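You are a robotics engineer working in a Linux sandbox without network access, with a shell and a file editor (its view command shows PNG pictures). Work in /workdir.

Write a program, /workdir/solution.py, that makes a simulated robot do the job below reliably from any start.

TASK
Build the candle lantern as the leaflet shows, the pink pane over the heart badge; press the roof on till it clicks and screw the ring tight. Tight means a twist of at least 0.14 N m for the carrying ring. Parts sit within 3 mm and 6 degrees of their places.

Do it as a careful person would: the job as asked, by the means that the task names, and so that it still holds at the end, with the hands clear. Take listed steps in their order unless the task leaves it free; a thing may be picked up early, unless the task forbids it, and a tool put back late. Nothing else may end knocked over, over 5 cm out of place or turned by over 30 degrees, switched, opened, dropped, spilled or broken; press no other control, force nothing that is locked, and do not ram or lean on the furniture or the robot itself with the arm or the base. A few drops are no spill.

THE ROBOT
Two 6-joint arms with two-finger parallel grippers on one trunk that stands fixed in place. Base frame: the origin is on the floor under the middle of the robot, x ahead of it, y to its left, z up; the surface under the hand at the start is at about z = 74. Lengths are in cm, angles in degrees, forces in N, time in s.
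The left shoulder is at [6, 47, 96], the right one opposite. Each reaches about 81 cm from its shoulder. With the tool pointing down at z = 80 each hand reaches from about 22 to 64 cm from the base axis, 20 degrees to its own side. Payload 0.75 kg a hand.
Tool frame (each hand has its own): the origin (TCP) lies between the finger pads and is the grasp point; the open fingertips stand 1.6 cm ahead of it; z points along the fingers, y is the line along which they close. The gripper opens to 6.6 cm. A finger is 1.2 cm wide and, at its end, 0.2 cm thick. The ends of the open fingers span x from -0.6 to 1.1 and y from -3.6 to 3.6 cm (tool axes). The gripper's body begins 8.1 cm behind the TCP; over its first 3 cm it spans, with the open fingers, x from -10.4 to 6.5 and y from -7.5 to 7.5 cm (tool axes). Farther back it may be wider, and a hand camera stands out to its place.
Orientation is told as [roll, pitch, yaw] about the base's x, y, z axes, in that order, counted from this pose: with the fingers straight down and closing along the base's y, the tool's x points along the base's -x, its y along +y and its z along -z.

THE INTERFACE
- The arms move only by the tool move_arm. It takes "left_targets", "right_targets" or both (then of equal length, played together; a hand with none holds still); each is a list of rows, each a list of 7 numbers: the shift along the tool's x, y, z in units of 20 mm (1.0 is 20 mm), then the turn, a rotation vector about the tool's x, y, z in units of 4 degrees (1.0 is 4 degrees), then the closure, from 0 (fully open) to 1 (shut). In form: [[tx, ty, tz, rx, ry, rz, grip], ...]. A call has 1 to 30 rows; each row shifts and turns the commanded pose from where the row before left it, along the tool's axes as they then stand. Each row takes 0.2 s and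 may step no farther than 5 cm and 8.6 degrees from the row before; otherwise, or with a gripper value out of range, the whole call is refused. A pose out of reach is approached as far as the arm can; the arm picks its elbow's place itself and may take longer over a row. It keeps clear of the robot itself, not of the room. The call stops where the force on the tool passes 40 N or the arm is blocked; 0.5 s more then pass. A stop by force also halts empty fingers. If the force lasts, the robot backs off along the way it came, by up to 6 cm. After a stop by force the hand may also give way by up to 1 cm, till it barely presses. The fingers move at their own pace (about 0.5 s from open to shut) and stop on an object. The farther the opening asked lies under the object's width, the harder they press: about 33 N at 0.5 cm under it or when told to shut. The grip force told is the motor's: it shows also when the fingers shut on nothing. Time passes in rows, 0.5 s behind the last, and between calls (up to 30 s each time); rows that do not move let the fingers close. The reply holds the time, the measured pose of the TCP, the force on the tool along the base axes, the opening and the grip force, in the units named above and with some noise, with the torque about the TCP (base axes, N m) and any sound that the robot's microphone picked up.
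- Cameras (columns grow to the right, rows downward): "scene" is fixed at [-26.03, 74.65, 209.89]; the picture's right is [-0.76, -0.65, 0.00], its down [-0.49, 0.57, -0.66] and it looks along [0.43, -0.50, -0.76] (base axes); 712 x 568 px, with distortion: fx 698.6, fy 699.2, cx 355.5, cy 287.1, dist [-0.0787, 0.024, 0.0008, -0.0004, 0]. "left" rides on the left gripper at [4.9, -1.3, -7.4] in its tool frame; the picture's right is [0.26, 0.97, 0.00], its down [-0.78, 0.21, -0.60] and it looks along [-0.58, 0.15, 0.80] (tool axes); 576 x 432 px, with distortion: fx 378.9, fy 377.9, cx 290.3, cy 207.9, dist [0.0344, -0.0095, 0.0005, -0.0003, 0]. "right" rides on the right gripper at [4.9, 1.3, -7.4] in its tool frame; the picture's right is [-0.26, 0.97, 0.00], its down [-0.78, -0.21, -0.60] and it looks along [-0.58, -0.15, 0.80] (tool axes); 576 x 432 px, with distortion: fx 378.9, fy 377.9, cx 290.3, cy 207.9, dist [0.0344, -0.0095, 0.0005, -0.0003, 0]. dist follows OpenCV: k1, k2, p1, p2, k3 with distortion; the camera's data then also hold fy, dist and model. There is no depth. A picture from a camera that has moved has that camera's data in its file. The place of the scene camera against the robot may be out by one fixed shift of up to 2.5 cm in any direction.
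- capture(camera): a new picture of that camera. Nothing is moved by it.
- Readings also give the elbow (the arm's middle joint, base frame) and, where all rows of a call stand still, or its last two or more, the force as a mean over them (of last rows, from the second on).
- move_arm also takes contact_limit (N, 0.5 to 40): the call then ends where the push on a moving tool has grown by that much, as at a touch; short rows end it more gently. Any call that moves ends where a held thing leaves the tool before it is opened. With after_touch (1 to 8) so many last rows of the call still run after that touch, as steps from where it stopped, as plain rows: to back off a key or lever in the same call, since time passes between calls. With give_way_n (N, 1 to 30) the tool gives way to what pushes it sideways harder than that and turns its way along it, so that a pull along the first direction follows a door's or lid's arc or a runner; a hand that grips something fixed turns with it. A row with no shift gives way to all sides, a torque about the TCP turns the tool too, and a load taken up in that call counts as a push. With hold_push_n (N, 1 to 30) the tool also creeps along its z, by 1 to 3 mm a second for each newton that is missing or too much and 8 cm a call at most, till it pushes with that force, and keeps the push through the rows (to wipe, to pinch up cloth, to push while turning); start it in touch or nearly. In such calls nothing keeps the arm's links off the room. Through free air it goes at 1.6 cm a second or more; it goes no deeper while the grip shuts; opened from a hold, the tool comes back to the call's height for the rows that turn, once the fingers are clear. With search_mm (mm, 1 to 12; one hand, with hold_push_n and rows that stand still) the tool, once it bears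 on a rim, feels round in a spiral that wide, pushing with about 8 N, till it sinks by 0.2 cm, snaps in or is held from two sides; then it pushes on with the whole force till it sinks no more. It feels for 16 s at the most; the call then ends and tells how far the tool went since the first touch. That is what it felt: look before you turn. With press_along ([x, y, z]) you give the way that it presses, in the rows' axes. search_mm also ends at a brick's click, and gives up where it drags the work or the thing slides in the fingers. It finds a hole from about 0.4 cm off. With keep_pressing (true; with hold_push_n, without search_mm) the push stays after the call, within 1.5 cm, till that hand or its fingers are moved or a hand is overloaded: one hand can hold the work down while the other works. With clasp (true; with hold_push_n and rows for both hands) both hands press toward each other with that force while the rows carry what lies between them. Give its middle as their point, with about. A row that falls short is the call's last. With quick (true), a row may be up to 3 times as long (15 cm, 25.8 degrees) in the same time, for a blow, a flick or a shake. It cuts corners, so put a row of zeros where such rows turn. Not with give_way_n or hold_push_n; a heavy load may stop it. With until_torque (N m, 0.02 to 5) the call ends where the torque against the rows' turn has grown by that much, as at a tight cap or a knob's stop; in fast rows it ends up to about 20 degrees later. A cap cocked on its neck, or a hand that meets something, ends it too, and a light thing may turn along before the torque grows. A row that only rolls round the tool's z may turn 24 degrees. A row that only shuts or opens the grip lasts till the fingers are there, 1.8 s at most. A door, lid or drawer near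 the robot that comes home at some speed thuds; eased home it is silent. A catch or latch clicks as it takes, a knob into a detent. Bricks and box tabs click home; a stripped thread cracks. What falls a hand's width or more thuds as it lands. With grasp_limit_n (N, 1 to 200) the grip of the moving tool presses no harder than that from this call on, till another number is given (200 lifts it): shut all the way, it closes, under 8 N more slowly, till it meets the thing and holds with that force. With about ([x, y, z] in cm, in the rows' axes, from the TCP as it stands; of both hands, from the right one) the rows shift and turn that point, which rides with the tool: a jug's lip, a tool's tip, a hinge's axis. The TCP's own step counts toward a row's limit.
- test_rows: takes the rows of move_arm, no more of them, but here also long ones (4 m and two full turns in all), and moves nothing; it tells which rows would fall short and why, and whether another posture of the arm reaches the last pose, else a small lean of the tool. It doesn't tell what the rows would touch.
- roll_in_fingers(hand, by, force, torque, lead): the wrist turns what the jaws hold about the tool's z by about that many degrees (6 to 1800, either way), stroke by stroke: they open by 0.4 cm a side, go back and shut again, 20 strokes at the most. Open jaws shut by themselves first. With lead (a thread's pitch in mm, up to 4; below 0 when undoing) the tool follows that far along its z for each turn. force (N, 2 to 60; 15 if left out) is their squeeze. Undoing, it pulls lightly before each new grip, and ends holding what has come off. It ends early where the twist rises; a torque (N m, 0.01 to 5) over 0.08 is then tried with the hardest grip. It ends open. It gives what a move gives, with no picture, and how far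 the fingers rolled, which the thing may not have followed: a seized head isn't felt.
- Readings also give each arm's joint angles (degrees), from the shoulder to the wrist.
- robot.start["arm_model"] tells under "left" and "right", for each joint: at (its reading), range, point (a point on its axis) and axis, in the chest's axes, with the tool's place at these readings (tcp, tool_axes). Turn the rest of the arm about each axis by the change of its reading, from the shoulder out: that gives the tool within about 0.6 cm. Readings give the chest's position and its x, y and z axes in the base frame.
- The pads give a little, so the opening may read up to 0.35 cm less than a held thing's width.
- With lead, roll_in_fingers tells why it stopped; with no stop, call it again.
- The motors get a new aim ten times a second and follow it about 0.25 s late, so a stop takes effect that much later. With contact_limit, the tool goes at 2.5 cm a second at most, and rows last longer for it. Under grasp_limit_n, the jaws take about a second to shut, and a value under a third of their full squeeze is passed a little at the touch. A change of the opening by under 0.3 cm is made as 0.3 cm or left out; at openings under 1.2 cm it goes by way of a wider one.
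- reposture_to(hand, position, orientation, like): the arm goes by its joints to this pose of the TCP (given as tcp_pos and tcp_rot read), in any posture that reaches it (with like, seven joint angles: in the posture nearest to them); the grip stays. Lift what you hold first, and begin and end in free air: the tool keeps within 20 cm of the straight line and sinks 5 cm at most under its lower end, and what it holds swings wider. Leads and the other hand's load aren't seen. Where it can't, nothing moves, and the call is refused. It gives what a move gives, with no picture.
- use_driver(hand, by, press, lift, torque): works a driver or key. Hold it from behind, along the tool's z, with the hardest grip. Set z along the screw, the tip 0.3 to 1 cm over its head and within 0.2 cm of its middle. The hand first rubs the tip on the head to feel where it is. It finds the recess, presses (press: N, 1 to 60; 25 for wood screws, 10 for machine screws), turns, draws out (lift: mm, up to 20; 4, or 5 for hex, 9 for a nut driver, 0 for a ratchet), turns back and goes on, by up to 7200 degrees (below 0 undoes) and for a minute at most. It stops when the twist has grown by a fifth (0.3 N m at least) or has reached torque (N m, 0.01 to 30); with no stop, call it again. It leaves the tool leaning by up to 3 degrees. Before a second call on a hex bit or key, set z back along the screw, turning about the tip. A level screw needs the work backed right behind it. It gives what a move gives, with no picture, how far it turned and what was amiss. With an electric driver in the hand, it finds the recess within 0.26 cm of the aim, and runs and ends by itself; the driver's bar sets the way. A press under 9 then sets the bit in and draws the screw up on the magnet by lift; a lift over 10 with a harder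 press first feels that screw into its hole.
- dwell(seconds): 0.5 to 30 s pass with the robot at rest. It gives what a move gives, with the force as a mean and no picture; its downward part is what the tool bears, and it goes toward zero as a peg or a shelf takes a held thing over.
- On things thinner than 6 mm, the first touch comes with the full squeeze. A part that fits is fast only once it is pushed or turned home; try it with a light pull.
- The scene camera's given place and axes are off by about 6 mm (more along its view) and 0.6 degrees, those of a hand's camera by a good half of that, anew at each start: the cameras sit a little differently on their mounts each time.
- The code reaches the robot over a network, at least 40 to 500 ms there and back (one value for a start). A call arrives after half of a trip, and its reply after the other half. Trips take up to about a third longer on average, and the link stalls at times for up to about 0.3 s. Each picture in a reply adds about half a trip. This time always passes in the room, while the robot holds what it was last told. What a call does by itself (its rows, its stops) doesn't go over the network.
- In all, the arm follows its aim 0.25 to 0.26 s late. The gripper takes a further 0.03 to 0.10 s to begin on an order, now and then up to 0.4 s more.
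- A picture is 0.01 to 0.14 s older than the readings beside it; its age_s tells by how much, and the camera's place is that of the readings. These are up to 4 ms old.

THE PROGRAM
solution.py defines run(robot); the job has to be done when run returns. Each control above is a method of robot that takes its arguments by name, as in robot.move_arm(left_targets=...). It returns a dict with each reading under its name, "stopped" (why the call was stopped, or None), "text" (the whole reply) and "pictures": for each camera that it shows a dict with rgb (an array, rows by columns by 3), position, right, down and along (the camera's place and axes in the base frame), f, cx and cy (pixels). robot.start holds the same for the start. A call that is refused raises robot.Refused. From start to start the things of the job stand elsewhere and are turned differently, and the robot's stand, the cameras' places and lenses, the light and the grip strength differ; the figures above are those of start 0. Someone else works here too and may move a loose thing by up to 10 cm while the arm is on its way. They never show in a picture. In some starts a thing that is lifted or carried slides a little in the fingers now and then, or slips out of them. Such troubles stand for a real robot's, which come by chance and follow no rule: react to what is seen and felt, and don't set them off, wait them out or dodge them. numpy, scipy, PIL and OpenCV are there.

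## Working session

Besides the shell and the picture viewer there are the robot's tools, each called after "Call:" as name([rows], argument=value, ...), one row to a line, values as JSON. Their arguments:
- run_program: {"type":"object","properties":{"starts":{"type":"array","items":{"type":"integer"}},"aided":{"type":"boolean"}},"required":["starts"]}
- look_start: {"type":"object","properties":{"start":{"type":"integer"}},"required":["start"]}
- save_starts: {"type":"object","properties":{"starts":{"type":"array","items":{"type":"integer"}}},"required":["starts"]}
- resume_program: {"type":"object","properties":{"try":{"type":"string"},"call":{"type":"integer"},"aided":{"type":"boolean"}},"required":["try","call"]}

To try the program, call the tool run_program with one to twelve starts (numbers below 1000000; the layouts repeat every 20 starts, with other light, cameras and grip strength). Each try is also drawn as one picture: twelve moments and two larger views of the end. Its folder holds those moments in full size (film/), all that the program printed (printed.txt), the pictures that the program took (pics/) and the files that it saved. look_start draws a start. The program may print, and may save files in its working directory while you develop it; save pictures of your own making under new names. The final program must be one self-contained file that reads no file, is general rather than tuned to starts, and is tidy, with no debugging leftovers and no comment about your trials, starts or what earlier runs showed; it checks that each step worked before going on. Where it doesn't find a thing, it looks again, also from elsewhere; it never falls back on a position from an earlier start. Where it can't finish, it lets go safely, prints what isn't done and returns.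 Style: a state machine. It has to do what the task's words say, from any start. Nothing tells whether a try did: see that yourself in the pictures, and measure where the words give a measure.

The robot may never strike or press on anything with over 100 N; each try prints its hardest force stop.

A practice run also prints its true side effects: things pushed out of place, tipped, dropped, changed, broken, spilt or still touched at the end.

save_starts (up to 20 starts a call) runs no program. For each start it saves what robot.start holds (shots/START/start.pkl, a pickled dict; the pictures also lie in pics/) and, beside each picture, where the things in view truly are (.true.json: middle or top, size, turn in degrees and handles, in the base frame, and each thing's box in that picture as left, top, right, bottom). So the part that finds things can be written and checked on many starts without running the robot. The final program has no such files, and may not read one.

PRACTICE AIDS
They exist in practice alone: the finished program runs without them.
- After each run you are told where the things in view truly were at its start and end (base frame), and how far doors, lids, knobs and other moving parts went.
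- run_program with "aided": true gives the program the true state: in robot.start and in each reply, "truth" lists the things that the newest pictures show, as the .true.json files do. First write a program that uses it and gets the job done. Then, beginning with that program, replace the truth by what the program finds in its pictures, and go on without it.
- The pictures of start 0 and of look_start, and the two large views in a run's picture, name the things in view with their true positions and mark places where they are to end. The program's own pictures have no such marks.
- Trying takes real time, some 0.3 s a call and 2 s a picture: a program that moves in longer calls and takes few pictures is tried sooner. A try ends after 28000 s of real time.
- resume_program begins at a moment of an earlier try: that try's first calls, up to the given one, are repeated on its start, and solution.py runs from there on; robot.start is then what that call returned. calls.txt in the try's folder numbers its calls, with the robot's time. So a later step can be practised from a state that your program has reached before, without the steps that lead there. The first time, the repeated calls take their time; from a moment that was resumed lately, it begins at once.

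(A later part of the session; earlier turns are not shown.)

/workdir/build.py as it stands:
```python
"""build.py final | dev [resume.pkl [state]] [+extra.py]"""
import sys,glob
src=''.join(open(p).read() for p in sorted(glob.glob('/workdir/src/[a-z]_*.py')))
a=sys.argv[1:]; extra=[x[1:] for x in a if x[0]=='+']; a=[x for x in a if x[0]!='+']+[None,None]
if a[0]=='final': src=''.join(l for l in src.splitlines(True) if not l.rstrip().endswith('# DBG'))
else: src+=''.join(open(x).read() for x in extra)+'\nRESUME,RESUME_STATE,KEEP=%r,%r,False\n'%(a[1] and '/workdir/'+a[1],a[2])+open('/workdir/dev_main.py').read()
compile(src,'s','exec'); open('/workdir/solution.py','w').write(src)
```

```bash
cd /workdir && cat src/i_job.py
```

```text
# ----------------------------------------------------------------------------------------------
# The job
# ----------------------------------------------------------------------------------------------
FEELING_STEPS = [[(0.0, 0.0), (0.11, 0.0), (-0.11, 0.0)], [(0.0, 0.0), (0.0, 0.13), (0.0, -0.13)],
                 [(0.11, 0.13), (-0.11, -0.13), (0.11, -0.13), (-0.11, 0.13)]]  # rounds of shifts from a seat
LOOSE_RING = 0.35  # how high over its seat the ring rests before it is screwed down
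PANE_SEAT, SEATS = 1.6, {"candle": 1.6, "roof": 11.05}  # heights in the frame


def pane_slot(index):
    return turn(Z, 90 * index) @ shift(0, -GROOVE, PANE_SEAT)


def pane_grasps():
    return [Grasp(shift(z=PANE_HEIGHT - 1.2) @ hand_down(0, lean), 0.3, 2.0, abs(lean) / 5)
            for lean in (-30, -20, -10, 0, 10, 20, 30, 38, 45)]


def post_grasps():
    middle = (POST_IN + POST_OUT) / 2
    return [Grasp(turn(Z, 90 * side) @ shift(-middle, end * middle, 6.0) @ hand_down(0, lean), POST_OUT - POST_IN, 3.0)
            for side in range(4) for end in (1, -1) for lean in (25, 35, 45, 58)]


def candle_grasps():
    return [Grasp(shift(z=CANDLE_HEIGHT - 0.7) @ hand_down(0), 2 * CANDLE_RADIUS, 5.6)]


def raising_candle_grasps():
    return [Grasp(shift(z=3.4) @ hand_down(0, lean) @ shift(z=-0.3), 2 * CANDLE_RADIUS, 5.8, abs(abs(lean) - 45) / 3)
            for lean in (-55, -50, -45, -40, 40, 45, 50, 55)]


def moving_candle_grasps():
    return [Grasp(shift(z=CANDLE_HEIGHT / 2 + along) @ hand_down(0, way * slant) @ shift(z=-back), 2 * CANDLE_RADIUS,
                  opening, abs(slant - 90) / 3 - opening + 10 * back + 5 * abs(along))
            for slant, way, along in itertools.product(range(50, 131, 20), (1, -1), (0.0, -1.4, 1.4))
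            for opening, back in ((5.8, 0.4), (4.8, 0.4), (4.8, 1.15))]


def roof_grasps():
    return [Grasp(shift(z=4.3) @ hand_down(yaw, lean) @ shift(z=-0.8), 3.0, 5.0, abs(lean) / 3)
            for yaw in (0, 45) for lean in (0, 12, 24)]


def tip_grasps(tool, width, opening, cost):
    """Grasps that hold a point of a flat thing with the very tips of the fingers."""
    return [Grasp(tool @ shift(-0.32, 0.0, -0.95), width, opening, cost + 40 * dip, dip) for dip in (0.3, 0.55)]


def rim_grasps(slants):
    """Across the ring's loop; a slant of 90 degrees is square to its flat side."""
    return [grasp for slant, way, turned in itertools.product(slants, (1, -1), (0, -16, 16, -32, 32))
            for grasp in tip_grasps(shift(z=LOOP_MIDDLE) @ turn(Y, turned) @ hand_down(90, way * slant), 3.45, 4.9,
                                    (abs(slant - 90) + abs(turned)) / 4)]


def pinch_grasps(slants, step):
    """With one finger inside the ring's loop."""
    return [grasp for slant, way, turned, bank in itertools.product(slants, (1, -1), range(-210, 31, step), (0, -20, 20))
            for grasp in tip_grasps(shift(z=LOOP_MIDDLE) @ turn(Y, turned) @ shift(x=LOOP_RADIUS) @ turn(Z, bank)
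                                    @ hand_down(90, way * slant), 0.6, 1.8, abs(slant - 90) / 4 + abs(bank) / 3 + 15)]


def lengthwise_grasps():
    """From the foot of the ring's collar to the top of its loop."""
    return [grasp for roll, yaw, aside in itertools.product(range(-75, 76, 15), (0, 180), (0.0, -0.25, 0.25))
            for grasp in tip_grasps(shift(z=(LOOP_MIDDLE + LOOP_OUTER) / 2) @ turn(Z, roll) @ turn(X, -90)
                                    @ hand_down(yaw) @ shift(x=aside), 4.45, 5.8, 10 + abs(roll) / 4 + 20 * abs(aside))]


def ring_grasps():
    """From the top where the ring stands, else from its flat side."""
    from_top = Grasp(shift(z=LOOP_MIDDLE + 0.2) @ hand_down(90) @ shift(x=-0.08), 3.35, 5.2, approach=3.5)
    return [from_top] + rim_grasps(range(57, 124, 11)) + pinch_grasps(range(68, 113, 11), 40)


def moving_ring_grasps():
    return rim_grasps(range(35, 146, 11)) + pinch_grasps(range(42, 139, 16), 20) + lengthwise_grasps()


def screwing_grasp():
    """The fingers flat on both faces of the loop, with their tips in its hole."""
    return Grasp(shift(z=3.3) @ hand_down(0), 0.42, 5.4, approach=3.4)


class Job:
    """The steps of the job as the states of a machine; each returns the next."""

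    def __init__(self, robot):
        self.things = make_things()
        self.rig = Rig(robot, self.things)
        self.eyes = Eyes(self.rig)
        self.hands = Hands(self.rig, self.eyes)
        self.frame, self.left, self.right = self.things["frame"], self.rig.left, self.rig.right
        self.site = None  # where the frame was last brought
        self.moves, self.tight = 0, False  # how often the present part was put elsewhere; whether the ring is tight

    # -- What comes next

    @property
    def part(self):
        return next((self.things[name] for name in ORDER if not self.things[name].done), None)

    @property
    def carrier(self):
        return next((arm for arm in self.rig.arms if arm.load), None)

    def survey(self):
        self.eyes.survey()
        return self.pick_step

    def check_frame(self):
        self.eyes.confirm_frame()
        return self.pick_step

    def pick_step(self):
        part = self.part
        if part is None:
            return self.finish
        if part.holder:
            return self.check_part
        if self.stretch(self.frame.place) > 57.0 and (self.site is None or gap(self.site, self.frame.place)[0] > 2.5):
            return self.bring_frame
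        if self.carrier is None:
            return self.fetch_part
        return self.fit_pane if part.name in PANES else getattr(self, "fit_" + part.name)

    def recover(self):
        """Gets the hands clear after a setback."""
        for arm in self.rig.arms:
            if arm.load and not self.hands.holds(arm):
                arm.load = None
            if arm.load:
                self.hands.draw_out(arm)
            elif arm.opening < 2.0:
                self.rig.set_fingers(arm, 2.0)
        for arm in self.rig.arms:
            self.rig.park(arm)
        return self.survey if self.eyes.table_edge is None else self.check_frame

    def finish(self):
        """Puts back what a hand still holds, takes both hands away and tells what is not done."""
        for arm in self.rig.arms:
            try:
                if arm.load and self.hands.holds(arm):
                    self.hands.draw_out(arm)
                    self.hands.set_down(arm, arm.origin)
                arm.load = None
                self.rig.set_fingers(arm, max(arm.opening, 2.0))
                self.rig.park(arm)
            except Setback as setback:
                print(f"The {arm.side} hand is not clear: {setback}.")
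        missing = [name for name in ORDER if not self.things[name].done]
        print(f"Not done: the {', the '.join(missing)}." if missing else "The lantern is built.")
        return None

    # -- Bringing the frame within reach of both hands

    def stretch(self, place):
        """How far from its shoulder a wrist has to go at the most for a frame at this place."""
        lean = np.radians(25)
        wrists = [[apply(place @ pane_slot(index), (way * HAND * np.sin(lean), 0, 19.5 + HAND * np.cos(lean)))
                   for way in (1, -1)] for index in range(4)]
        return max(np.linalg.norm(wrists - self.left.shoulder, axis=2).min(1).max(),
                   norm(apply(place, (21.5 + HAND) * Z) - self.right.shoulder))

    def frame_room(self, place):
        """How far a frame at this place is from other things and from the table's edge."""
        room = apply(place, box((-5, 5), (-5, 5), (0,)))[:, 0].min() - self.eyes.table_edge + 1.0
        for thing in others_than(self.frame, self.things):
            room = separation((self.frame.body, place), (thing.body, thing.place), room)
        return room

    def plan_move(self):
        """The arm, grasp and course that take the frame to the best place that it can be slid to."""
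        start, yaw = self.frame.place, yaw_of(self.frame.place)
        sites = [upright(x, y, TABLE, yaw + turned) for x in np.arange(28, 48, 1.5) for y in np.arange(-16, 10, 1.5)
                 for turned in range(-45, 46, 15)]
        costs = [max(self.stretch(site), 55.0) + 0.02 * sum(gap(start, site)) for site in sites]
        least = min(self.frame_room(start) - 0.2, 0.8)
        for index in np.argsort(costs):
            site = sites[index]
            if costs[index] > self.stretch(start):
                break
            if self.frame_room(site) < 1.5:
                continue
            for bend in (0, -4, 4, -8, 8):
                middle = shift(y=bend) @ blend(start, site, 0.5)
                course = [blend(a, b, share) for a, b in ((start, middle), (middle, site))
                          for share in np.linspace(0, 1, int(gap(a, b)[0]) + 3)[1:]]
                if all(self.frame_room(place) > least for place in course):
                    for arm in self.rig.free_arms[::-1]:
                        grasp, _ = self.hands.choose(arm, self.frame, [
                            grasp for grasp in post_grasps() if self.can_lead(arm, grasp, course)], [site], 0.0)
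                        if grasp:
                            return arm, grasp, course
                    break
        return None

    def can_lead(self, arm, grasp, course):
        return (np.isfinite(strain(arm, [place @ grasp.tool for place in course]))
                and all(self.hands.room(arm, self.frame, grasp, place, (0.0,)) > 0.3 for place in course[::2]))

    def bring_frame(self):
        plan, self.site = self.plan_move(), self.frame.place
        if plan is None:
            return self.pick_step
        arm, grasp, course = plan
        debug("move", arm.side, self.frame.place, course[-1], self.stretch(course[-1]))  # DBG
        self.site = course[-1]
        self.hands.take(arm, self.frame, grasp)
        try:
            self.rig.follow(arm, [arm.solve(place @ inv(arm.hold)) for place in course], free=False)
        finally:
            self.hands.let_go(arm, grasp)
        return self.check_frame

    # -- Parts that lie where the hand cannot use them

    def free_spots(self, arm, thing):
        """The handiest few free places on the table or on the roof's board."""
        board, spots = self.things["roof board"], []
        for x, y in itertools.product(np.arange(self.eyes.table_edge + 5.0, 56.0, 2.0), np.arange(-50.0, 30.0, 2.0)):
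            spot, others = np.array([x, y, TABLE]), others_than(thing, self.things)
            if board.place is not None and (np.abs(apply(inv(board.place), spot)[:2]) < (5.0, 7.8)).all():
                spot, others = spot + BOARD * Z, [other for other in others if other is not board]
                pegs = apply(board.place, [(3.4, -6.2, 0), (-3.4, 6.2, 0)])
                if np.linalg.norm((pegs - spot)[:, :2], axis=1).min() < 4.0:
                    continue
            room = min(other.body.distance(apply(inv(other.place), spot + [0.5 * Z, 3 * Z]), 12.0) for other in others)
            if room > 4.5 and y > self.things["next table"].place[1, 3] + 6.0 and y * arm.shoulder[1] > 0.0:
                spots.append((abs(norm((spot - arm.shoulder)[:2]) - 40.0) / 2 - room, spot))
        chosen = []
        for _, spot in sorted(spots, key=lambda pair: pair[0]):
            if len(chosen) < 3 and all(norm(spot - other) > 7.0 for other in chosen):
                chosen.append(spot)
        return [shift(*spot) @ turn(Z, yaw) for spot in chosen for yaw in range(0, 360, 30)]

    def move_part(self, arm, grasp, place):
        self.moves += 1
        if self.moves > 8:
            raise Setback(f"the {self.part.name} does not stay as it is put")
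        self.hands.take(arm, self.part, grasp)
        try:
            self.hands.lift(arm, 3.5)
            self.hands.set_down(arm, place)
        except Setback:
            if arm.load:
                self.hands.set_down(arm, arm.origin)
            raise
        return self.fetch_part

    def plan_laying(self, arm, grasps, targets, lift, moving, lying, room):
        """A grasp and a place to lay the part, from where one of some grasps can take it to one of some targets."""
        part, found, beds = self.part, self.part.place, []
        for spot in self.free_spots(arm, part):
            part.place = spot @ lying
            if len(beds) < 10 and self.hands.choose(arm, part, grasps, targets, lift, 0.03)[0]:
                beds.append(spot @ lying)
        part.place = found
        return self.hands.choose(arm, part, moving, beds, 3.0, room)

    def plan_raising_candle(self, arm, room):
        grasps, stands = raising_candle_grasps(), self.free_spots(arm, self.part)
        lying = shift(z=CANDLE_RADIUS) @ turn(Y, 90) @ shift(z=-CANDLE_HEIGHT / 2)
        grasp, place = self.hands.choose(arm, self.part, grasps, stands, 3.0, room)
        if grasp:
            return grasp, place
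        return self.plan_laying(arm, grasps[1::4], stands, 3.0, moving_candle_grasps(), lying, room)

    def plan_shifting_ring(self, arm, room):
        surest = sorted(ring_grasps(), key=lambda grasp: grasp.cost)[:30]
        lying = shift(z=0.95) @ turn(X, 102) @ shift(z=-2.3)
        return self.plan_laying(arm, surest, self.seats(self.part)[::2], 2.0, moving_ring_grasps(), lying, room)

    # -- The parts

    def seats(self, part):
        """The places at which a part sits right in the frame."""
        if part.name == "ring":
            return [self.things["roof"].place @ upright(0, 0, KNOB_TOP, yaw) for yaw in range(0, 360, 15)]
        seat = pane_slot(PANES.index(part.name)) if part.name in PANES else shift(z=SEATS[part.name])
        return [self.frame.place @ seat @ twin for twin in part.twins[::6 if part.name == "candle" else 1]]

    @staticmethod
    def mouth(part):
        """How high over its seat a part is clear of the lantern."""
        return {"candle": POST_TOP - SEATS["candle"], "roof": 1.5, "ring": 0.8}.get(part.name, POST_TOP - PANE_SEAT)

    def plan_fetch(self, arm):
        """A grasp for the part and, if it has to be put elsewhere first, the place for that."""
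        part, lying = self.part, self.part.name == "candle" and abs(self.part.place[2, 2]) < 0.9
        grasps = {"candle": candle_grasps, "roof": roof_grasps, "ring": ring_grasps}.get(part.name, pane_grasps)()
        if lying:
            self.eyes.find_wick(arm, part)
        elif part.name == "candle":
            part.place = upright(*part.middle[:2], part.middle[2] - CANDLE_HEIGHT / 2)
        for room in (0.03, -0.1, -0.25) if lying or part.name == "ring" else (0.25, 0.1, -0.03):
            if not lying:
                grasp, _ = self.hands.choose(arm, part, grasps, self.seats(part), self.mouth(part) + 1.0, room)
                if grasp:
                    return grasp, None
            if lying or part.name == "ring":
                grasp, place = (self.plan_raising_candle if lying else self.plan_shifting_ring)(arm, room)
                if grasp:
                    return grasp, place
        return None, None

    def fetch_part(self):
        part, rig = self.part, self.rig
        if not self.eyes.locate(part):
            raise Setback(f"the {part.name} is not to be found")
        for second, arm in enumerate(rig.arms_near(part.middle)):
            if second and (norm(part.middle - arm.shoulder) > 76.0 or not self.eyes.inspect(part, arm)):
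                break
            rig.park(rig.other(arm))
            grasp, place = self.plan_fetch(arm)
            if grasp:
                return self.take_part(arm, grasp) if place is None else self.move_part(arm, grasp, place)
        raise Setback(f"the {part.name} lies where no hand can take it")

    def take_part(self, arm, grasp):
        part, hands = self.part, self.hands
        hands.take(arm, part, grasp)
        if hands.lift(arm, 3.5) > 0.6 + 0.1 * self.rig.setbacks and part.name in PANES:
            hands.sink(arm, arm.origin, 0.0)
            hands.let_go(arm, grasp)
            raise Setback(f"the {part.name} sticks in its rack")
        return self.pick_step

    def hover(self, arm):
        """Brings the held part over the most convenient of its seats, and returns that."""
        height, hold = self.mouth(arm.load) + 1.2, inv(arm.hold)

        def cost(seat):
            withdrawn = seat @ hold @ shift(z=-arm.grasp.approach)
            cramped = separation((PALM_BODY, withdrawn), (STAND_BODY, np.eye(4)), 1.0) < 0.3
            return strain(arm, [seat @ hold, shift(z=height) @ seat @ hold]) + 15 * cramped + self.rig.vary(3.0)

        for seat in sorted(self.seats(arm.load), key=cost)[:8]:
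            posture = arm.solve(shift(z=height) @ seat @ hold)
            if arm.ease(posture) > 0.0 and self.rig.clearance(arm, posture) > 0.3:
                self.rig.travel(arm, posture)
                self.hands.check_hold(arm)
                return seat
        raise Setback(f"the {arm.load.name} cannot be brought to its place")

    def insert(self, arm, seat, mouth, pokes, watch):
        """Feels for the mouth of the held part's seat, with a new look now and then; returns the aim that hit."""
        for steps in FEELING_STEPS:
            if steps is not FEELING_STEPS[0]:
                self.hands.lift(arm, 1.0)
                watch()
            for step in steps:
                if self.hands.enter(arm, seat @ shift(*step), mouth, pokes):
                    debug("INSERTED", arm.load.name, FEELING_STEPS.index(steps), np.array(step) * 10)  # DBG
                    return seat @ shift(*step)
        raise Setback(f"the {arm.load.name} does not go into its place")

    def leave(self, arm, seat):
        part, arm.load = arm.load, None
        part.fit_to(self.frame, seat)
        self.hands.let_go(arm, arm.grasp)
        self.rig.park(arm)
        return self.check_part

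    def fit_candle(self):
        arm, hands = self.carrier, self.hands
        seat, slack = self.hover(arm), (0.4, 0.4, 0.5, 3.0, 3.0, 1.0)
        hands.watch(arm, self.frame, apply(seat, 8.0 * Z), 28, slack)
        self.rig.glide(arm, shift(z=self.mouth(arm.load)) @ seat @ inv(arm.hold))
        self.rig.glide(arm, shift(z=2.2) @ seat @ inv(arm.hold), 1.0)
        watch = functools.partial(hands.watch, arm, self.frame, apply(seat, 3.0 * Z), 28, slack)
        aim = self.insert(arm, seat, 1.0, ((0.45, 0.15), (1.1, 0.42)), watch)
        if hands.sink(arm, aim, -0.5) > 0.4:
            raise Setback("the candle does not go down into its holder")
        return self.leave(arm, seat)

    def fit_pane(self):
        arm, hands = self.carrier, self.hands
        seat, slack = self.hover(arm), (0.4, 0.2, 0.4, 1.0, 4.0, 1.0)
        watch = functools.partial(hands.watch, arm, self.frame, apply(seat, 9.0 * Z), 26, slack)
        watch()
        aim = self.insert(arm, seat, self.mouth(arm.load), ((0.45, 0.18), (1.0, 0.6)), watch)
        self.rig.glide(arm, shift(z=1.0) @ aim @ inv(arm.hold), 0.8, free=False)
        if hands.sink(arm, aim, -0.4) > 1.2:
            raise Setback(f"the {arm.load.name} sticks in its grooves")
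        return self.leave(arm, seat)

    def fit_roof(self):
        arm, hands = self.carrier, self.hands
        seat, slack = self.hover(arm), (0.4, 0.4, 0.4, 4.0, 4.0, 4.0)
        watch = functools.partial(hands.watch, arm, self.frame, apply(seat, -Z), 28, slack)
        watch()
        self.insert(arm, seat, 0.75, ((0.45, 0.18), (0.8, 0.48)), watch)
        if not hands.press_home(arm):
            raise Setback("the roof does not click")
        return self.leave(arm, seat)

    def fit_ring(self):
        arm, hands = self.carrier, self.hands
        seat, slack = self.hover(arm), (0.4, 0.4, 0.4, 8.0, 5.0, 5.0)
        watch = functools.partial(hands.watch, arm, self.things["roof"], seat[:3, 3], 22, slack)
        watch()
        for _ in range(4):
            self.insert(arm, seat, STUD_TOP - KNOB_TOP, ((0.5, 0.07), (0.8, 0.18)), watch)
            watch()
            debug("on the stud", (inv(seat) @ arm.load.place)[:3, 3] * 10)  # DBG
            if arm.load.place[2, 3] - seat[2, 3] < LOOSE_RING + 0.22 and gap(arm.load.place, seat)[0] < 0.65:
                hands.screwed = 0.0
                return self.leave(arm, shift(z=LOOSE_RING) @ seat)
            hands.lift(arm, 1.0)
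        raise Setback("the ring does not go onto its stud")

    def screw_ring(self):
        rig, hands, ring, grasp = self.rig, self.hands, self.part, screwing_grasp()
        arm = min(rig.arms, key=lambda arm: norm(ring.middle - arm.shoulder) - 6.0 * (arm is self.right))

        def wound_back():
            return min((ring.place @ twin for twin in ring.twins),
                       key=lambda place: abs(arm.solve(grasp.at(place))[5] + 75.0))

        rig.park(rig.other(arm))
        seat = ring.place = wound_back()
        try:
            ring.place = hands.reach(arm, ring, grasp)
            for _ in range(14):
                hands.grip(arm, ring, grasp)
                self.tight = hands.stroke(arm, ring)
                if self.tight:
                    break
                goal = grasp.at(wound_back())
                rig.follow(arm, arm.sweep(arm.joints, arm.solve(goal)))
                rig.settle(arm, goal, 0.12, tries=2)
        finally:
            ring.place = upright(*seat[:3, 3], yaw_of(ring.place))
        hands.let_go(arm, grasp)
        rig.park(arm)
        if not self.tight:
            raise Setback("the ring does not get tight")
        ring.place = shift(z=-LOOSE_RING) @ ring.place
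        self.eyes.follow_frame(rig.other(arm), 3.0)
        return self.check_part

    def check_part(self):
        """Looks whether a part that was let go is in its place; the roof has told that by its click."""
        part, seat = self.part, self.part.place
        if part.name == "roof":
            self.eyes.follow_frame(self.left, 1.0)
        elif not self.eyes.sits(part):
            part.come_off()
            part.place, self.tight = None, False
            if not self.eyes.locate(part):
                part.fit_to(self.frame, seat)
            raise Setback(f"the {part.name} is not seen in its place")
        if part.name == "ring" and not self.tight:
            return self.screw_ring
        part.done, self.rig.setbacks, self.moves = True, 0, 0
        return self.pick_step


def run(robot):
    job = Job(robot)
    state = job.survey
    state = resume(job, state)  # DBG
    while state:
        checkpoint(job, state)  # DBG
        try:
            state = state()
        except Setback as setback:
            print(f"Setback: {setback}.")
            debug("SETBACK", setback)  # DBG
            job.rig.setbacks += 1
            state = job.recover if job.rig.setbacks < 10 else job.finish
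```

```bash
cd /workdir && python build.py final && awk 'length>120 {print FILENAME": "FNR": "length}' solution.py; wc solution.py; python build.py dev; cat dev_main.py
```

```text
solution.py: 1803: 121
  2212  13066 110676 solution.py


import pickle, os, time, traceback
np.set_printoptions(precision=2, suppress=True, linewidth=200)
LOG = []
class Counted:
    def __init__(self, robot):
        self._r, self.calls, self.t, self.truth = robot, 0, 0.0, {}
        self.start, self.Refused = robot.start, robot.Refused
    def __getattr__(self, name):
        f = getattr(self._r, name)
        def call(**k):
            self.calls += 1
            r = f(**k)
            self.t = r.get('time_s', self.t)
            if name != 'capture': LOG.append((self.calls, name, k, {q: v for q, v in r.items() if q != 'pictures'}))
            for t in r.get('truth', []): self.truth[t['name']] = t
            if r.get('stopped') or any('sound' in q or 'heard' in q or 'reach' in q for q in r): debug('REPLY', name, r.get('stopped'), {q: v for q, v in r.items() if 'sound' in q or 'heard' in q or 'reach' in q})
            if name == 'capture' and KEEP: pickle.dump(r['pictures'], open('cap_%03d.pkl' % self.calls, 'wb'))
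            return r
        return call
def fmt(v):
    if isinstance(v, np.ndarray) and v.shape == (4, 4): return '<%.2f %.2f %.2f y%.1f t%.1f>' % (*v[:3, 3], yaw_of(v), tilt_of(v))
    if isinstance(v, np.ndarray): return '[' + ' '.join('%.1f' % x if abs(x) > 1e-9 else '0' for x in v.ravel()) + ']'
    if isinstance(v, (float, np.floating)): return '%.2f' % v
    if isinstance(v, (tuple, list)): return '(' + ' '.join(map(fmt, v)) + ')'
    return str(v)
def debug(*a):
    with open('dbg.txt', 'a') as f: f.write('%d %.0fs ' % (ROBOT.calls, ROBOT.t) + ' '.join(map(fmt, a)) + '\n')
def snap(tag, p, items):
    s = 1.5
    im = cv2.resize(p.raw[..., ::-1], None, fx=s, fy=s, interpolation=cv2.INTER_CUBIC); im = np.clip((im / 255.) ** .75 * 265, 0, 255).astype(np.uint8)
    for th, T in items:
        P, O, _ = outline(th.shape, apply(inv(T), p.eye), 5 / 380)
        for u in p.project(apply(T, P)):
            if np.abs(u).max() < 3000: cv2.circle(im, tuple(np.round(((u + .5) * s - .5) * 16).astype(int).tolist()), 9, (0, 0, 255) if p.shows(u) else (255, 100, 0), -1, cv2.LINE_AA, 4)
    k = 0
    while os.path.exists('s%03d%s_%s.jpg' % (ROBOT.calls, 'abcdefghij'[k], tag)): k += 1
    name = 's%03d%s_%s' % (ROBOT.calls, 'abcdefghij'[k], tag)
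    cv2.imwrite(name + '.jpg', im[::-1, ::-1], [1, 88])
    pickle.dump(({q: v for q, v in p.__dict__.items() if q not in ('arm', 'maps', 'passers')}, [(t.name, T) for t, T in items], {n: t.place for n, t in JOB.things.items()}), open(name + '.pkl', 'wb'))
def plain(o):
    def enc(v):
        if isinstance(v, Thing): return ('T', v.name)
        if isinstance(v, Grasp): return ('G', v.__dict__)
        return v
    ok = lambda v: isinstance(v, (np.ndarray, float, int, str, Thing, Grasp, np.floating)) or v is None or (isinstance(v, list) and all(isinstance(x, (np.ndarray, str, float)) for x in v))
    return {k: enc(v) for k, v in o.__dict__.items() if ok(v)}
def parts(job): return dict(job=job, rig=job.rig, left=job.left, right=job.right, eyes=job.eyes, cal=job.eyes.calibration, hands=job.hands)
def checkpoint(job, state):
    if state.__name__ == 'pick_step': return
    debug('== STATE', state.__name__)
    S = {k: plain(o) for k, o in parts(job).items()}
    S['things'] = {n: (t.place, t.holder and t.holder.name, t.done) for n, t in job.things.items()}; S['state'] = state.__name__; S['calls'] = ROBOT.calls
    S['start'] = {k: v for k, v in ROBOT.start.items()}
    if ROBOT.calls: pickle.dump(S, open('state_%d.pkl' % ROBOT.calls, 'wb'))
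def restore(job, S):
    for k, o in parts(job).items():
        for a, v in S[k].items():
            if isinstance(v, tuple) and v[0] == 'T': v = job.things[v[1]]
            elif isinstance(v, tuple) and v[0] == 'G': g = Grasp(None, 0, 0); g.__dict__.update(v[1]); v = g
            setattr(o, a, v)
    for n, (p, f, *d) in S['things'].items():
        job.things[n].place = p
        if isinstance(f, str): job.things[n].fit_to(job.things[f], p)
        job.things[n].done = d[0] if d else isinstance(f, str)
def resume(job, state):
    global JOB; JOB = job
    if not RESUME: return state
    restore(job, SAVED)
    return getattr(job, RESUME_STATE or SAVED['state'])
run_job = run
def run(robot):
    global ROBOT, SAVED
    ROBOT = Counted(robot)
    if RESUME:
        f = RESUME
        if 'auto' in f:
            import glob
            def near(f):
                S = pickle.load(open(f, 'rb'))
                return np.abs(S['left']['reading'][:3, 3] - robot.start['left_tcp_pos']).sum() + np.abs(S['right']['reading'][:3, 3] - robot.start['right_tcp_pos']).sum() + np.abs(np.subtract(S['start']['chest position'], robot.start['chest position'])).sum()
            f = min(glob.glob('/workdir/auto/*.pkl'), key=near); print(f, near(f))
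        SAVED = pickle.load(open(f, 'rb')); ROBOT.start = SAVED['start']; ROBOT.calls = SAVED['calls']
    try: run_job(ROBOT)
    except Exception:
        debug(traceback.format_exc()); print(traceback.format_exc()[-200:])
    pickle.dump(LOG, open('log.pkl', 'wb'))
    print('calls', ROBOT.calls, 't %.0f' % ROBOT.t)
```

```bash
cd /workdir && cat src/f_rig.py
```

```text
# ----------------------------------------------------------------------------------------------
# Moving and looking
# ----------------------------------------------------------------------------------------------
class Setback(Exception):
    """A step did not go as meant."""


def hand_down(yaw, lean=0.0, bank=0.0):
    """A tool's orientation: its camera looks along the yaw, and the fingers lean that way from straight down."""
    return turn(Z, yaw) @ pose(TOOL_DOWN) @ turn(Y, -lean) @ turn(X, bank)


class Rig:
    """Both arms and their cameras, among the things that are known so far."""

    def __init__(self, robot, things):
        self.robot, self.things = robot, things
        self.arms = self.left, self.right = Arm("left", robot.start), Arm("right", robot.start)
        self.heard = ""
        self.setbacks, self.dice = 0, np.random.default_rng(0)

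    def vary(self, step):
        """A random change that grows with each setback, so that a step is not tried the same way again."""
        return self.dice.uniform(-step, step) * min(self.setbacks, 3)

    def other(self, arm):
        return self.right if arm is self.left else self.left

    @property
    def free_arms(self):
        return [arm for arm in self.arms if not arm.load]

    def arms_near(self, point):
        """The free arms, first the one whose shoulder is nearer to a point."""
        return sorted(self.free_arms, key=lambda arm: norm(point - arm.shoulder))

    # -- Keeping clear

    def bodies(self, arm, joints, opening):
        """The arm's (body, place) pairs: forearm and palm first, then the fingers and what they hold."""
        chain = arm.true_links(joints)
        out = [(FOREARM_BODY, chain[2]), (PALM_BODY, chain[-1]), (finger_body(round(opening, 1)), chain[-1])]
        return out + ([(arm.load.body, chain[-1] @ arm.hold)] if arm.load else [])

    def clearance(self, arm, joints, opening=None, limit=2.0):
        """The least distance of the arm and its load from everything."""
        other = self.other(arm)
        near = [(thing.name, thing.body, thing.place) for thing in self.things.values()
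                if thing.place is not None and thing not in (arm.load, other.load)]
        near += [("stand", STAND_BODY, np.eye(4))]
        near += [("arm", *pair) for pair in self.bodies(other, other.joints, other.opening)]
        bodies = self.bodies(arm, joints, arm.opening if opening is None else opening)
        told = links(arm.shoulder, joints + arm.bias)[-1]  # the robot guards its stand by the poses that it is told
        for body, _ in bodies[1:3]:
            limit = separation((body, told), (STAND_BODY, np.eye(4)), limit + 0.45) - 0.45
        for index, (body, place) in enumerate(bodies):
            bulky = 0.3 if index < 2 else 0.0
            limit = min(limit, float((body.skin @ place[2, :3]).min() + place[2, 3] - TABLE - bulky))
            for name, *pair in near:
                spare = 1.5 if name == "arm" else bulky
                limit = separation((body, place), pair, limit + spare) - spare
        return limit

    def raised(self, arm, joints, height):
        """The posture with the tool lifted to a height, and drawn in where that is out of reach."""
        tool = arm.tool_at(joints)
        if tool[2, 3] >= height:
            return joints
        tool = shift(z=height - tool[2, 3]) @ tool
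        inward = unit((arm.shoulder - apply(tool, -HAND * Z)) * (1, 1, 0))
        for _ in range(30):
            lifted = arm.solve(tool)
            if lifted[2] > JOINT_RANGE[2, 0] + 10:
                break
            tool = shift(*inward) @ tool
        lifted[5] = joints[5] + wrap(lifted[5] - joints[5])
        return np.clip(lifted, *JOINT_RANGE.T)

    def exits(self, arm, joints, low):
        """Ways out of a posture into free air, each a list of postures."""
        backed = arm.solve(arm.tool_at(joints) @ shift(z=-6.0))
        starts = [[]] + ([[backed]] if arm.ease(backed) > 0 and abs(backed[5] - joints[5]) < 90 else [])
        heights = (low + 4, low + 8, low + 13, low + 19, TABLE + 36)
        return starts + [start + [self.raised(arm, ([joints] + start)[-1], height)] for start in starts
                         for height in heights if height > arm.tool_at(([joints] + start)[-1])[2, 3] + 1.0]

    def route(self, arm, goal):
        """The postures by way of which the arm gets to a goal without touching anything, or None."""
        here, checked = arm.joints, {}
        ends = [(arm.tool_at(end), self.clearance(arm, end)) for end in (here, goal)]

        def needed(joints, room):
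            tool = arm.tool_at(joints)
            return min([room] + [has - 0.2 + 0.06 * room * max(gap(tool, end)[0] - 2.0, 0.0) for end, has in ends])

        def free(a, b, room):
            key = (a.tobytes(), b.tobytes(), room)
            if key not in checked:
                checked[key] = all(self.clearance(arm, joints) > needed(joints, room) for joints in arm.sweep(a, b))
            return checked[key]

        def effort(way):
            return sum(15.0 + np.abs(b - a).max() + 2 * gap(arm.tool_at(a), arm.tool_at(b))[0]
                       for a, b in zip(way, way[1:]))

        low = min(tool[2, 3] for tool, _ in ends)
        outs, ins = self.exits(arm, here, low), self.exits(arm, goal, low)
        for room in (1.6, 0.7):
            if free(here, goal, room):
                return [goal]
            leaving, coming = ([way for way in ([end] + way for way in ways)
                                if all(free(a, b, room) for a, b in zip(way, way[1:]))]
                               for end, ways in ((here, outs), (goal, ins)))
            for middle in ([], [self.rest(arm, (here[5] + goal[5]) / 2)]):
                for way in sorted((out + middle + back[::-1] for out in leaving for back in coming), key=effort):
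                    if all(free(a, b, room) for a, b in zip(way, way[1:])):
                        return way[1:]
        return None

    @staticmethod
    def rest(arm, roll):
        """A posture high up on the arm's own side."""
        return np.array([-np.sign(arm.shoulder[1]) * 22.0, -18.0, 95.0, 0.0, 100.0, roll])

    # -- Moving

    def send(self, arm, rows, **options):
        """Plays rows; returns why they were cut short, if they were."""
        for first in range(0, len(rows), 30):
            try:
                reply = self.robot.move_arm(**{arm.side + "_targets": rows[first:first + 30]}, **options)
            except self.robot.Refused as refusal:
                raise Setback(f"a move was refused: {refusal}") from refusal
            for each in self.arms:
                each.read(reply)
            if arm.load:
                arm.load.place = arm.tool @ arm.hold
            self.heard += str(reply.get("heard", ""))
            short = [key for key in reply if "out of reach" in key and key.startswith(arm.side)]
            if reply["stopped"] or short:
                arm.restart()
                return reply["stopped"] or short[0]
        return None

    def follow(self, arm, path, free=True):
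        """Plays a joint path; a free one is expected to touch nothing."""
        start = arm.joints
        rows, sense = arm.rows_along(path)
        stopped = self.send(arm, rows)
        if stopped:
            raise Setback(f"the {arm.side} arm was stopped: {stopped}")
        if free:
            arm.learn(start, path[-1], sense)

    def glide(self, arm, goal, step=1.5, free=True, start=None):
        """Moves the tool in a straight line."""
        path = arm.line(arm.tool if start is None else start, goal, step)
        if min(arm.ease(joints) for joints in path) < -3.5:
            raise Setback(f"a move is out of the {arm.side} arm's reach")
        self.follow(arm, path, free)

    def travel(self, arm, goal):
        """Takes the arm to a posture, round whatever is in the way."""
        way = self.route(arm, goal)
        if way is None:
            raise Setback(f"the {arm.side} arm finds no free way")
        for joints in way:
            if np.abs(joints - arm.joints).max() > 1.5 or joints is goal:
                self.follow(arm, arm.sweep(arm.joints, joints))

    def park(self, arm):
        """Takes an arm to its rest, after the other one if that is in the way, and opens an empty hand there."""
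        if np.abs(arm.joints - self.rest(arm, 0.0)).max() > 4.0:
            if self.route(arm, self.rest(arm, 0.0)) is None:
                self.travel(self.other(arm), self.rest(self.other(arm), 0.0))
            self.travel(arm, self.rest(arm, 0.0))
        if not arm.load:
            self.set_fingers(arm, FULL_OPENING)

    def settle(self, arm, goal, tolerance, tip=(0.0, 0.0, 0.0), tries=6):
        """Corrects the tool till a point on it is within a tolerance of its goal across; tells if it got there."""
        for attempt in range(tries + 1):
            miss = offset(arm.tool @ shift(*tip), goal @ shift(*tip))
            if norm(miss[:2]) < tolerance and abs(miss[2]) < 0.1 + tolerance and np.degrees(norm(miss[3:])) < 0.8:
                return True
            if attempt < tries:
                self.follow(arm, [arm.trim(goal, tip)])
        return False

    def push(self, arm, posture, forces, rolls=0.0, **options):
        """Bears straight down from a posture, with a row for each force and roll of the tool."""
        rows = []
        for force, roll in np.broadcast(forces, rolls):
            rolled = posture + (0, 0, 0, 0, 0, roll)
            rows += arm.rows_to(rolled + arm.bias + arm.wind_up(rolled, force))
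        return self.send(arm, rows, **options)

    def set_fingers(self, arm, opening, force=200.0):
        if opening == FULL_OPENING and arm.opening > FULL_OPENING - 0.1:
            return
        arm.grip = float(np.clip(1.0 - opening / FULL_OPENING, 0.0, 1.0))
        self.send(arm, [[0.0] * 6 + [arm.grip]] * 2, grasp_limit_n=force)

    # -- Looking

    def develop(self, arm, data):
        """A picture of an arm's camera, with both hands masked in it."""
        joints = joints_for(arm.shoulder, camera_pose(data) @ inv(arm.nominal_mount))
        arm.greys.append(table_grey(data["rgb"]))
        picture = Picture(data, arm.camera_at(joints), np.median(arm.greys, axis=0))
        picture.arm, picture.joints, other = arm, joints, self.other(arm)
        picture.passers = [(finger_shape(round(other.opening, 2)) + PALM_SHAPE, other.tool)]
        picture.blind |= picture.cover(finger_shape(round(arm.opening, 2)), picture.camera @ inv(arm.mount), 4)
        picture.murky |= picture.cover(*picture.passers[0], 5)
        return picture

    def capture(self, arm):
        return self.robot.capture(camera=arm.side)["pictures"][arm.side]

    def look(self, arm):
        return self.develop(arm, self.capture(arm))

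    @staticmethod
    def aim(arm, point, distance, orientation, angle=25.0):
        """The posture with a point at a distance before the camera, seen between the fingers."""
        eye = arm.mount[:3, 3]
        sight = unit((-np.tan(np.radians(angle)), -eye[1] / 12.0, 1.0))
        return arm.solve(shift(*(point - apply(orientation, eye + distance * sight))) @ orientation)

    def fit_mount(self, arm, shots):
        """Finds where the camera really sits from the outline of the open fingers."""
        pictures = [Picture(data, arm.nominal_mount, table_grey(data["rgb"])) for data in shots]
        slack, reaches = np.array([0.4] * 3 + [0.35] * 3), (50, 40, 30, 20, 14, 8, 5, 3, 2)
        fits = [fit_shape(pictures, finger_shape(FULL_OPENING), shift(*guess), slack, reaches, np.eye(4))
                for guess in 0.7 * np.array([0 * X, X, -X, Z, -Z])]
        fit = max(fits, key=lambda fit: fit.matched)
        if fit.support < 0.55:
            raise Setback(f"the {arm.side} camera does not see its fingers plainly")
        arm.mount = inv(fit.place) @ arm.nominal_mount


class Calibration:
    """A Kalman filter for the errors of both arms and the frame's place, fed with sightings of the frame."""

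    SPREAD = np.array([1.5, 0.5, 0.6, 2.8, 2.8, 3.0, 0.7, 0.7, 0.7, 0.3, 0.3, 0.3])

    def __init__(self, arms, frame):
        self.arms, self.frame = arms, frame
        self.state, self.surprise = np.zeros(27), 0.0
        self.covariance = np.diag(np.concatenate([self.SPREAD, self.SPREAD, np.zeros(3)]) ** 2)

    def unpin(self, place, spread=10.0):
        """Forgets the frame's place, but for a guess."""
        self.state[24:] = place[0, 3], place[1, 3], yaw_of(place)
        self.covariance[24:] = self.covariance[:, 24:] = 0.0
        self.covariance[24:, 24:] = np.diag([spread, spread, 4 * spread]) ** 2
        self.frame.place = upright(*self.state[24:26], TABLE, self.state[26])

    def turn_frame(self, angle):
        self.state[26] = wrap(self.state[26] + angle)
        self.frame.place = upright(*self.state[24:26], TABLE, self.state[26])

    def absorb(self, picture, fit):
        """Takes a sighting in, unless it is at odds with the earlier ones."""
        arm, first = picture.arm, 12 * self.arms.index(picture.arm)
        seen = fit.place @ turn(Z, 90 * round(wrap(self.state[26] - yaw_of(fit.place)) / 90))
        noise = (8 * np.linalg.inv(fit.information + 1e-6 * np.eye(6))
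                 + np.diag([0.06] * 3 + [np.radians(0.15)] * 3) ** 2)

        def miss(state):
            camera = arm.camera_at(picture.joints, state[first:first + 12])
            return offset(picture.camera @ inv(camera) @ upright(*state[24:26], TABLE, state[26]), seen)

        state = self.state
        for _ in range(3):
            now = miss(state)
            slopes = np.column_stack([(now - miss(state + 0.01 * step)) / 0.01 for step in np.eye(27)])
            surprise = now + slopes @ (state - self.state)
            weight = np.linalg.inv(slopes @ self.covariance @ slopes.T + noise)
            gain = self.covariance @ slopes.T @ weight
            state = self.state + gain @ surprise
        self.surprise = float(surprise @ weight @ surprise)
        if self.surprise > 40.0:
            return False
        self.state, self.covariance = state, self.covariance - gain @ slopes @ self.covariance
        self.arms[0].error, self.arms[1].error = state[:12].copy(), state[12:24].copy()
        self.frame.place = upright(*state[24:26], TABLE, state[26])
        picture.camera = arm.camera_at(picture.joints)
        return True
```

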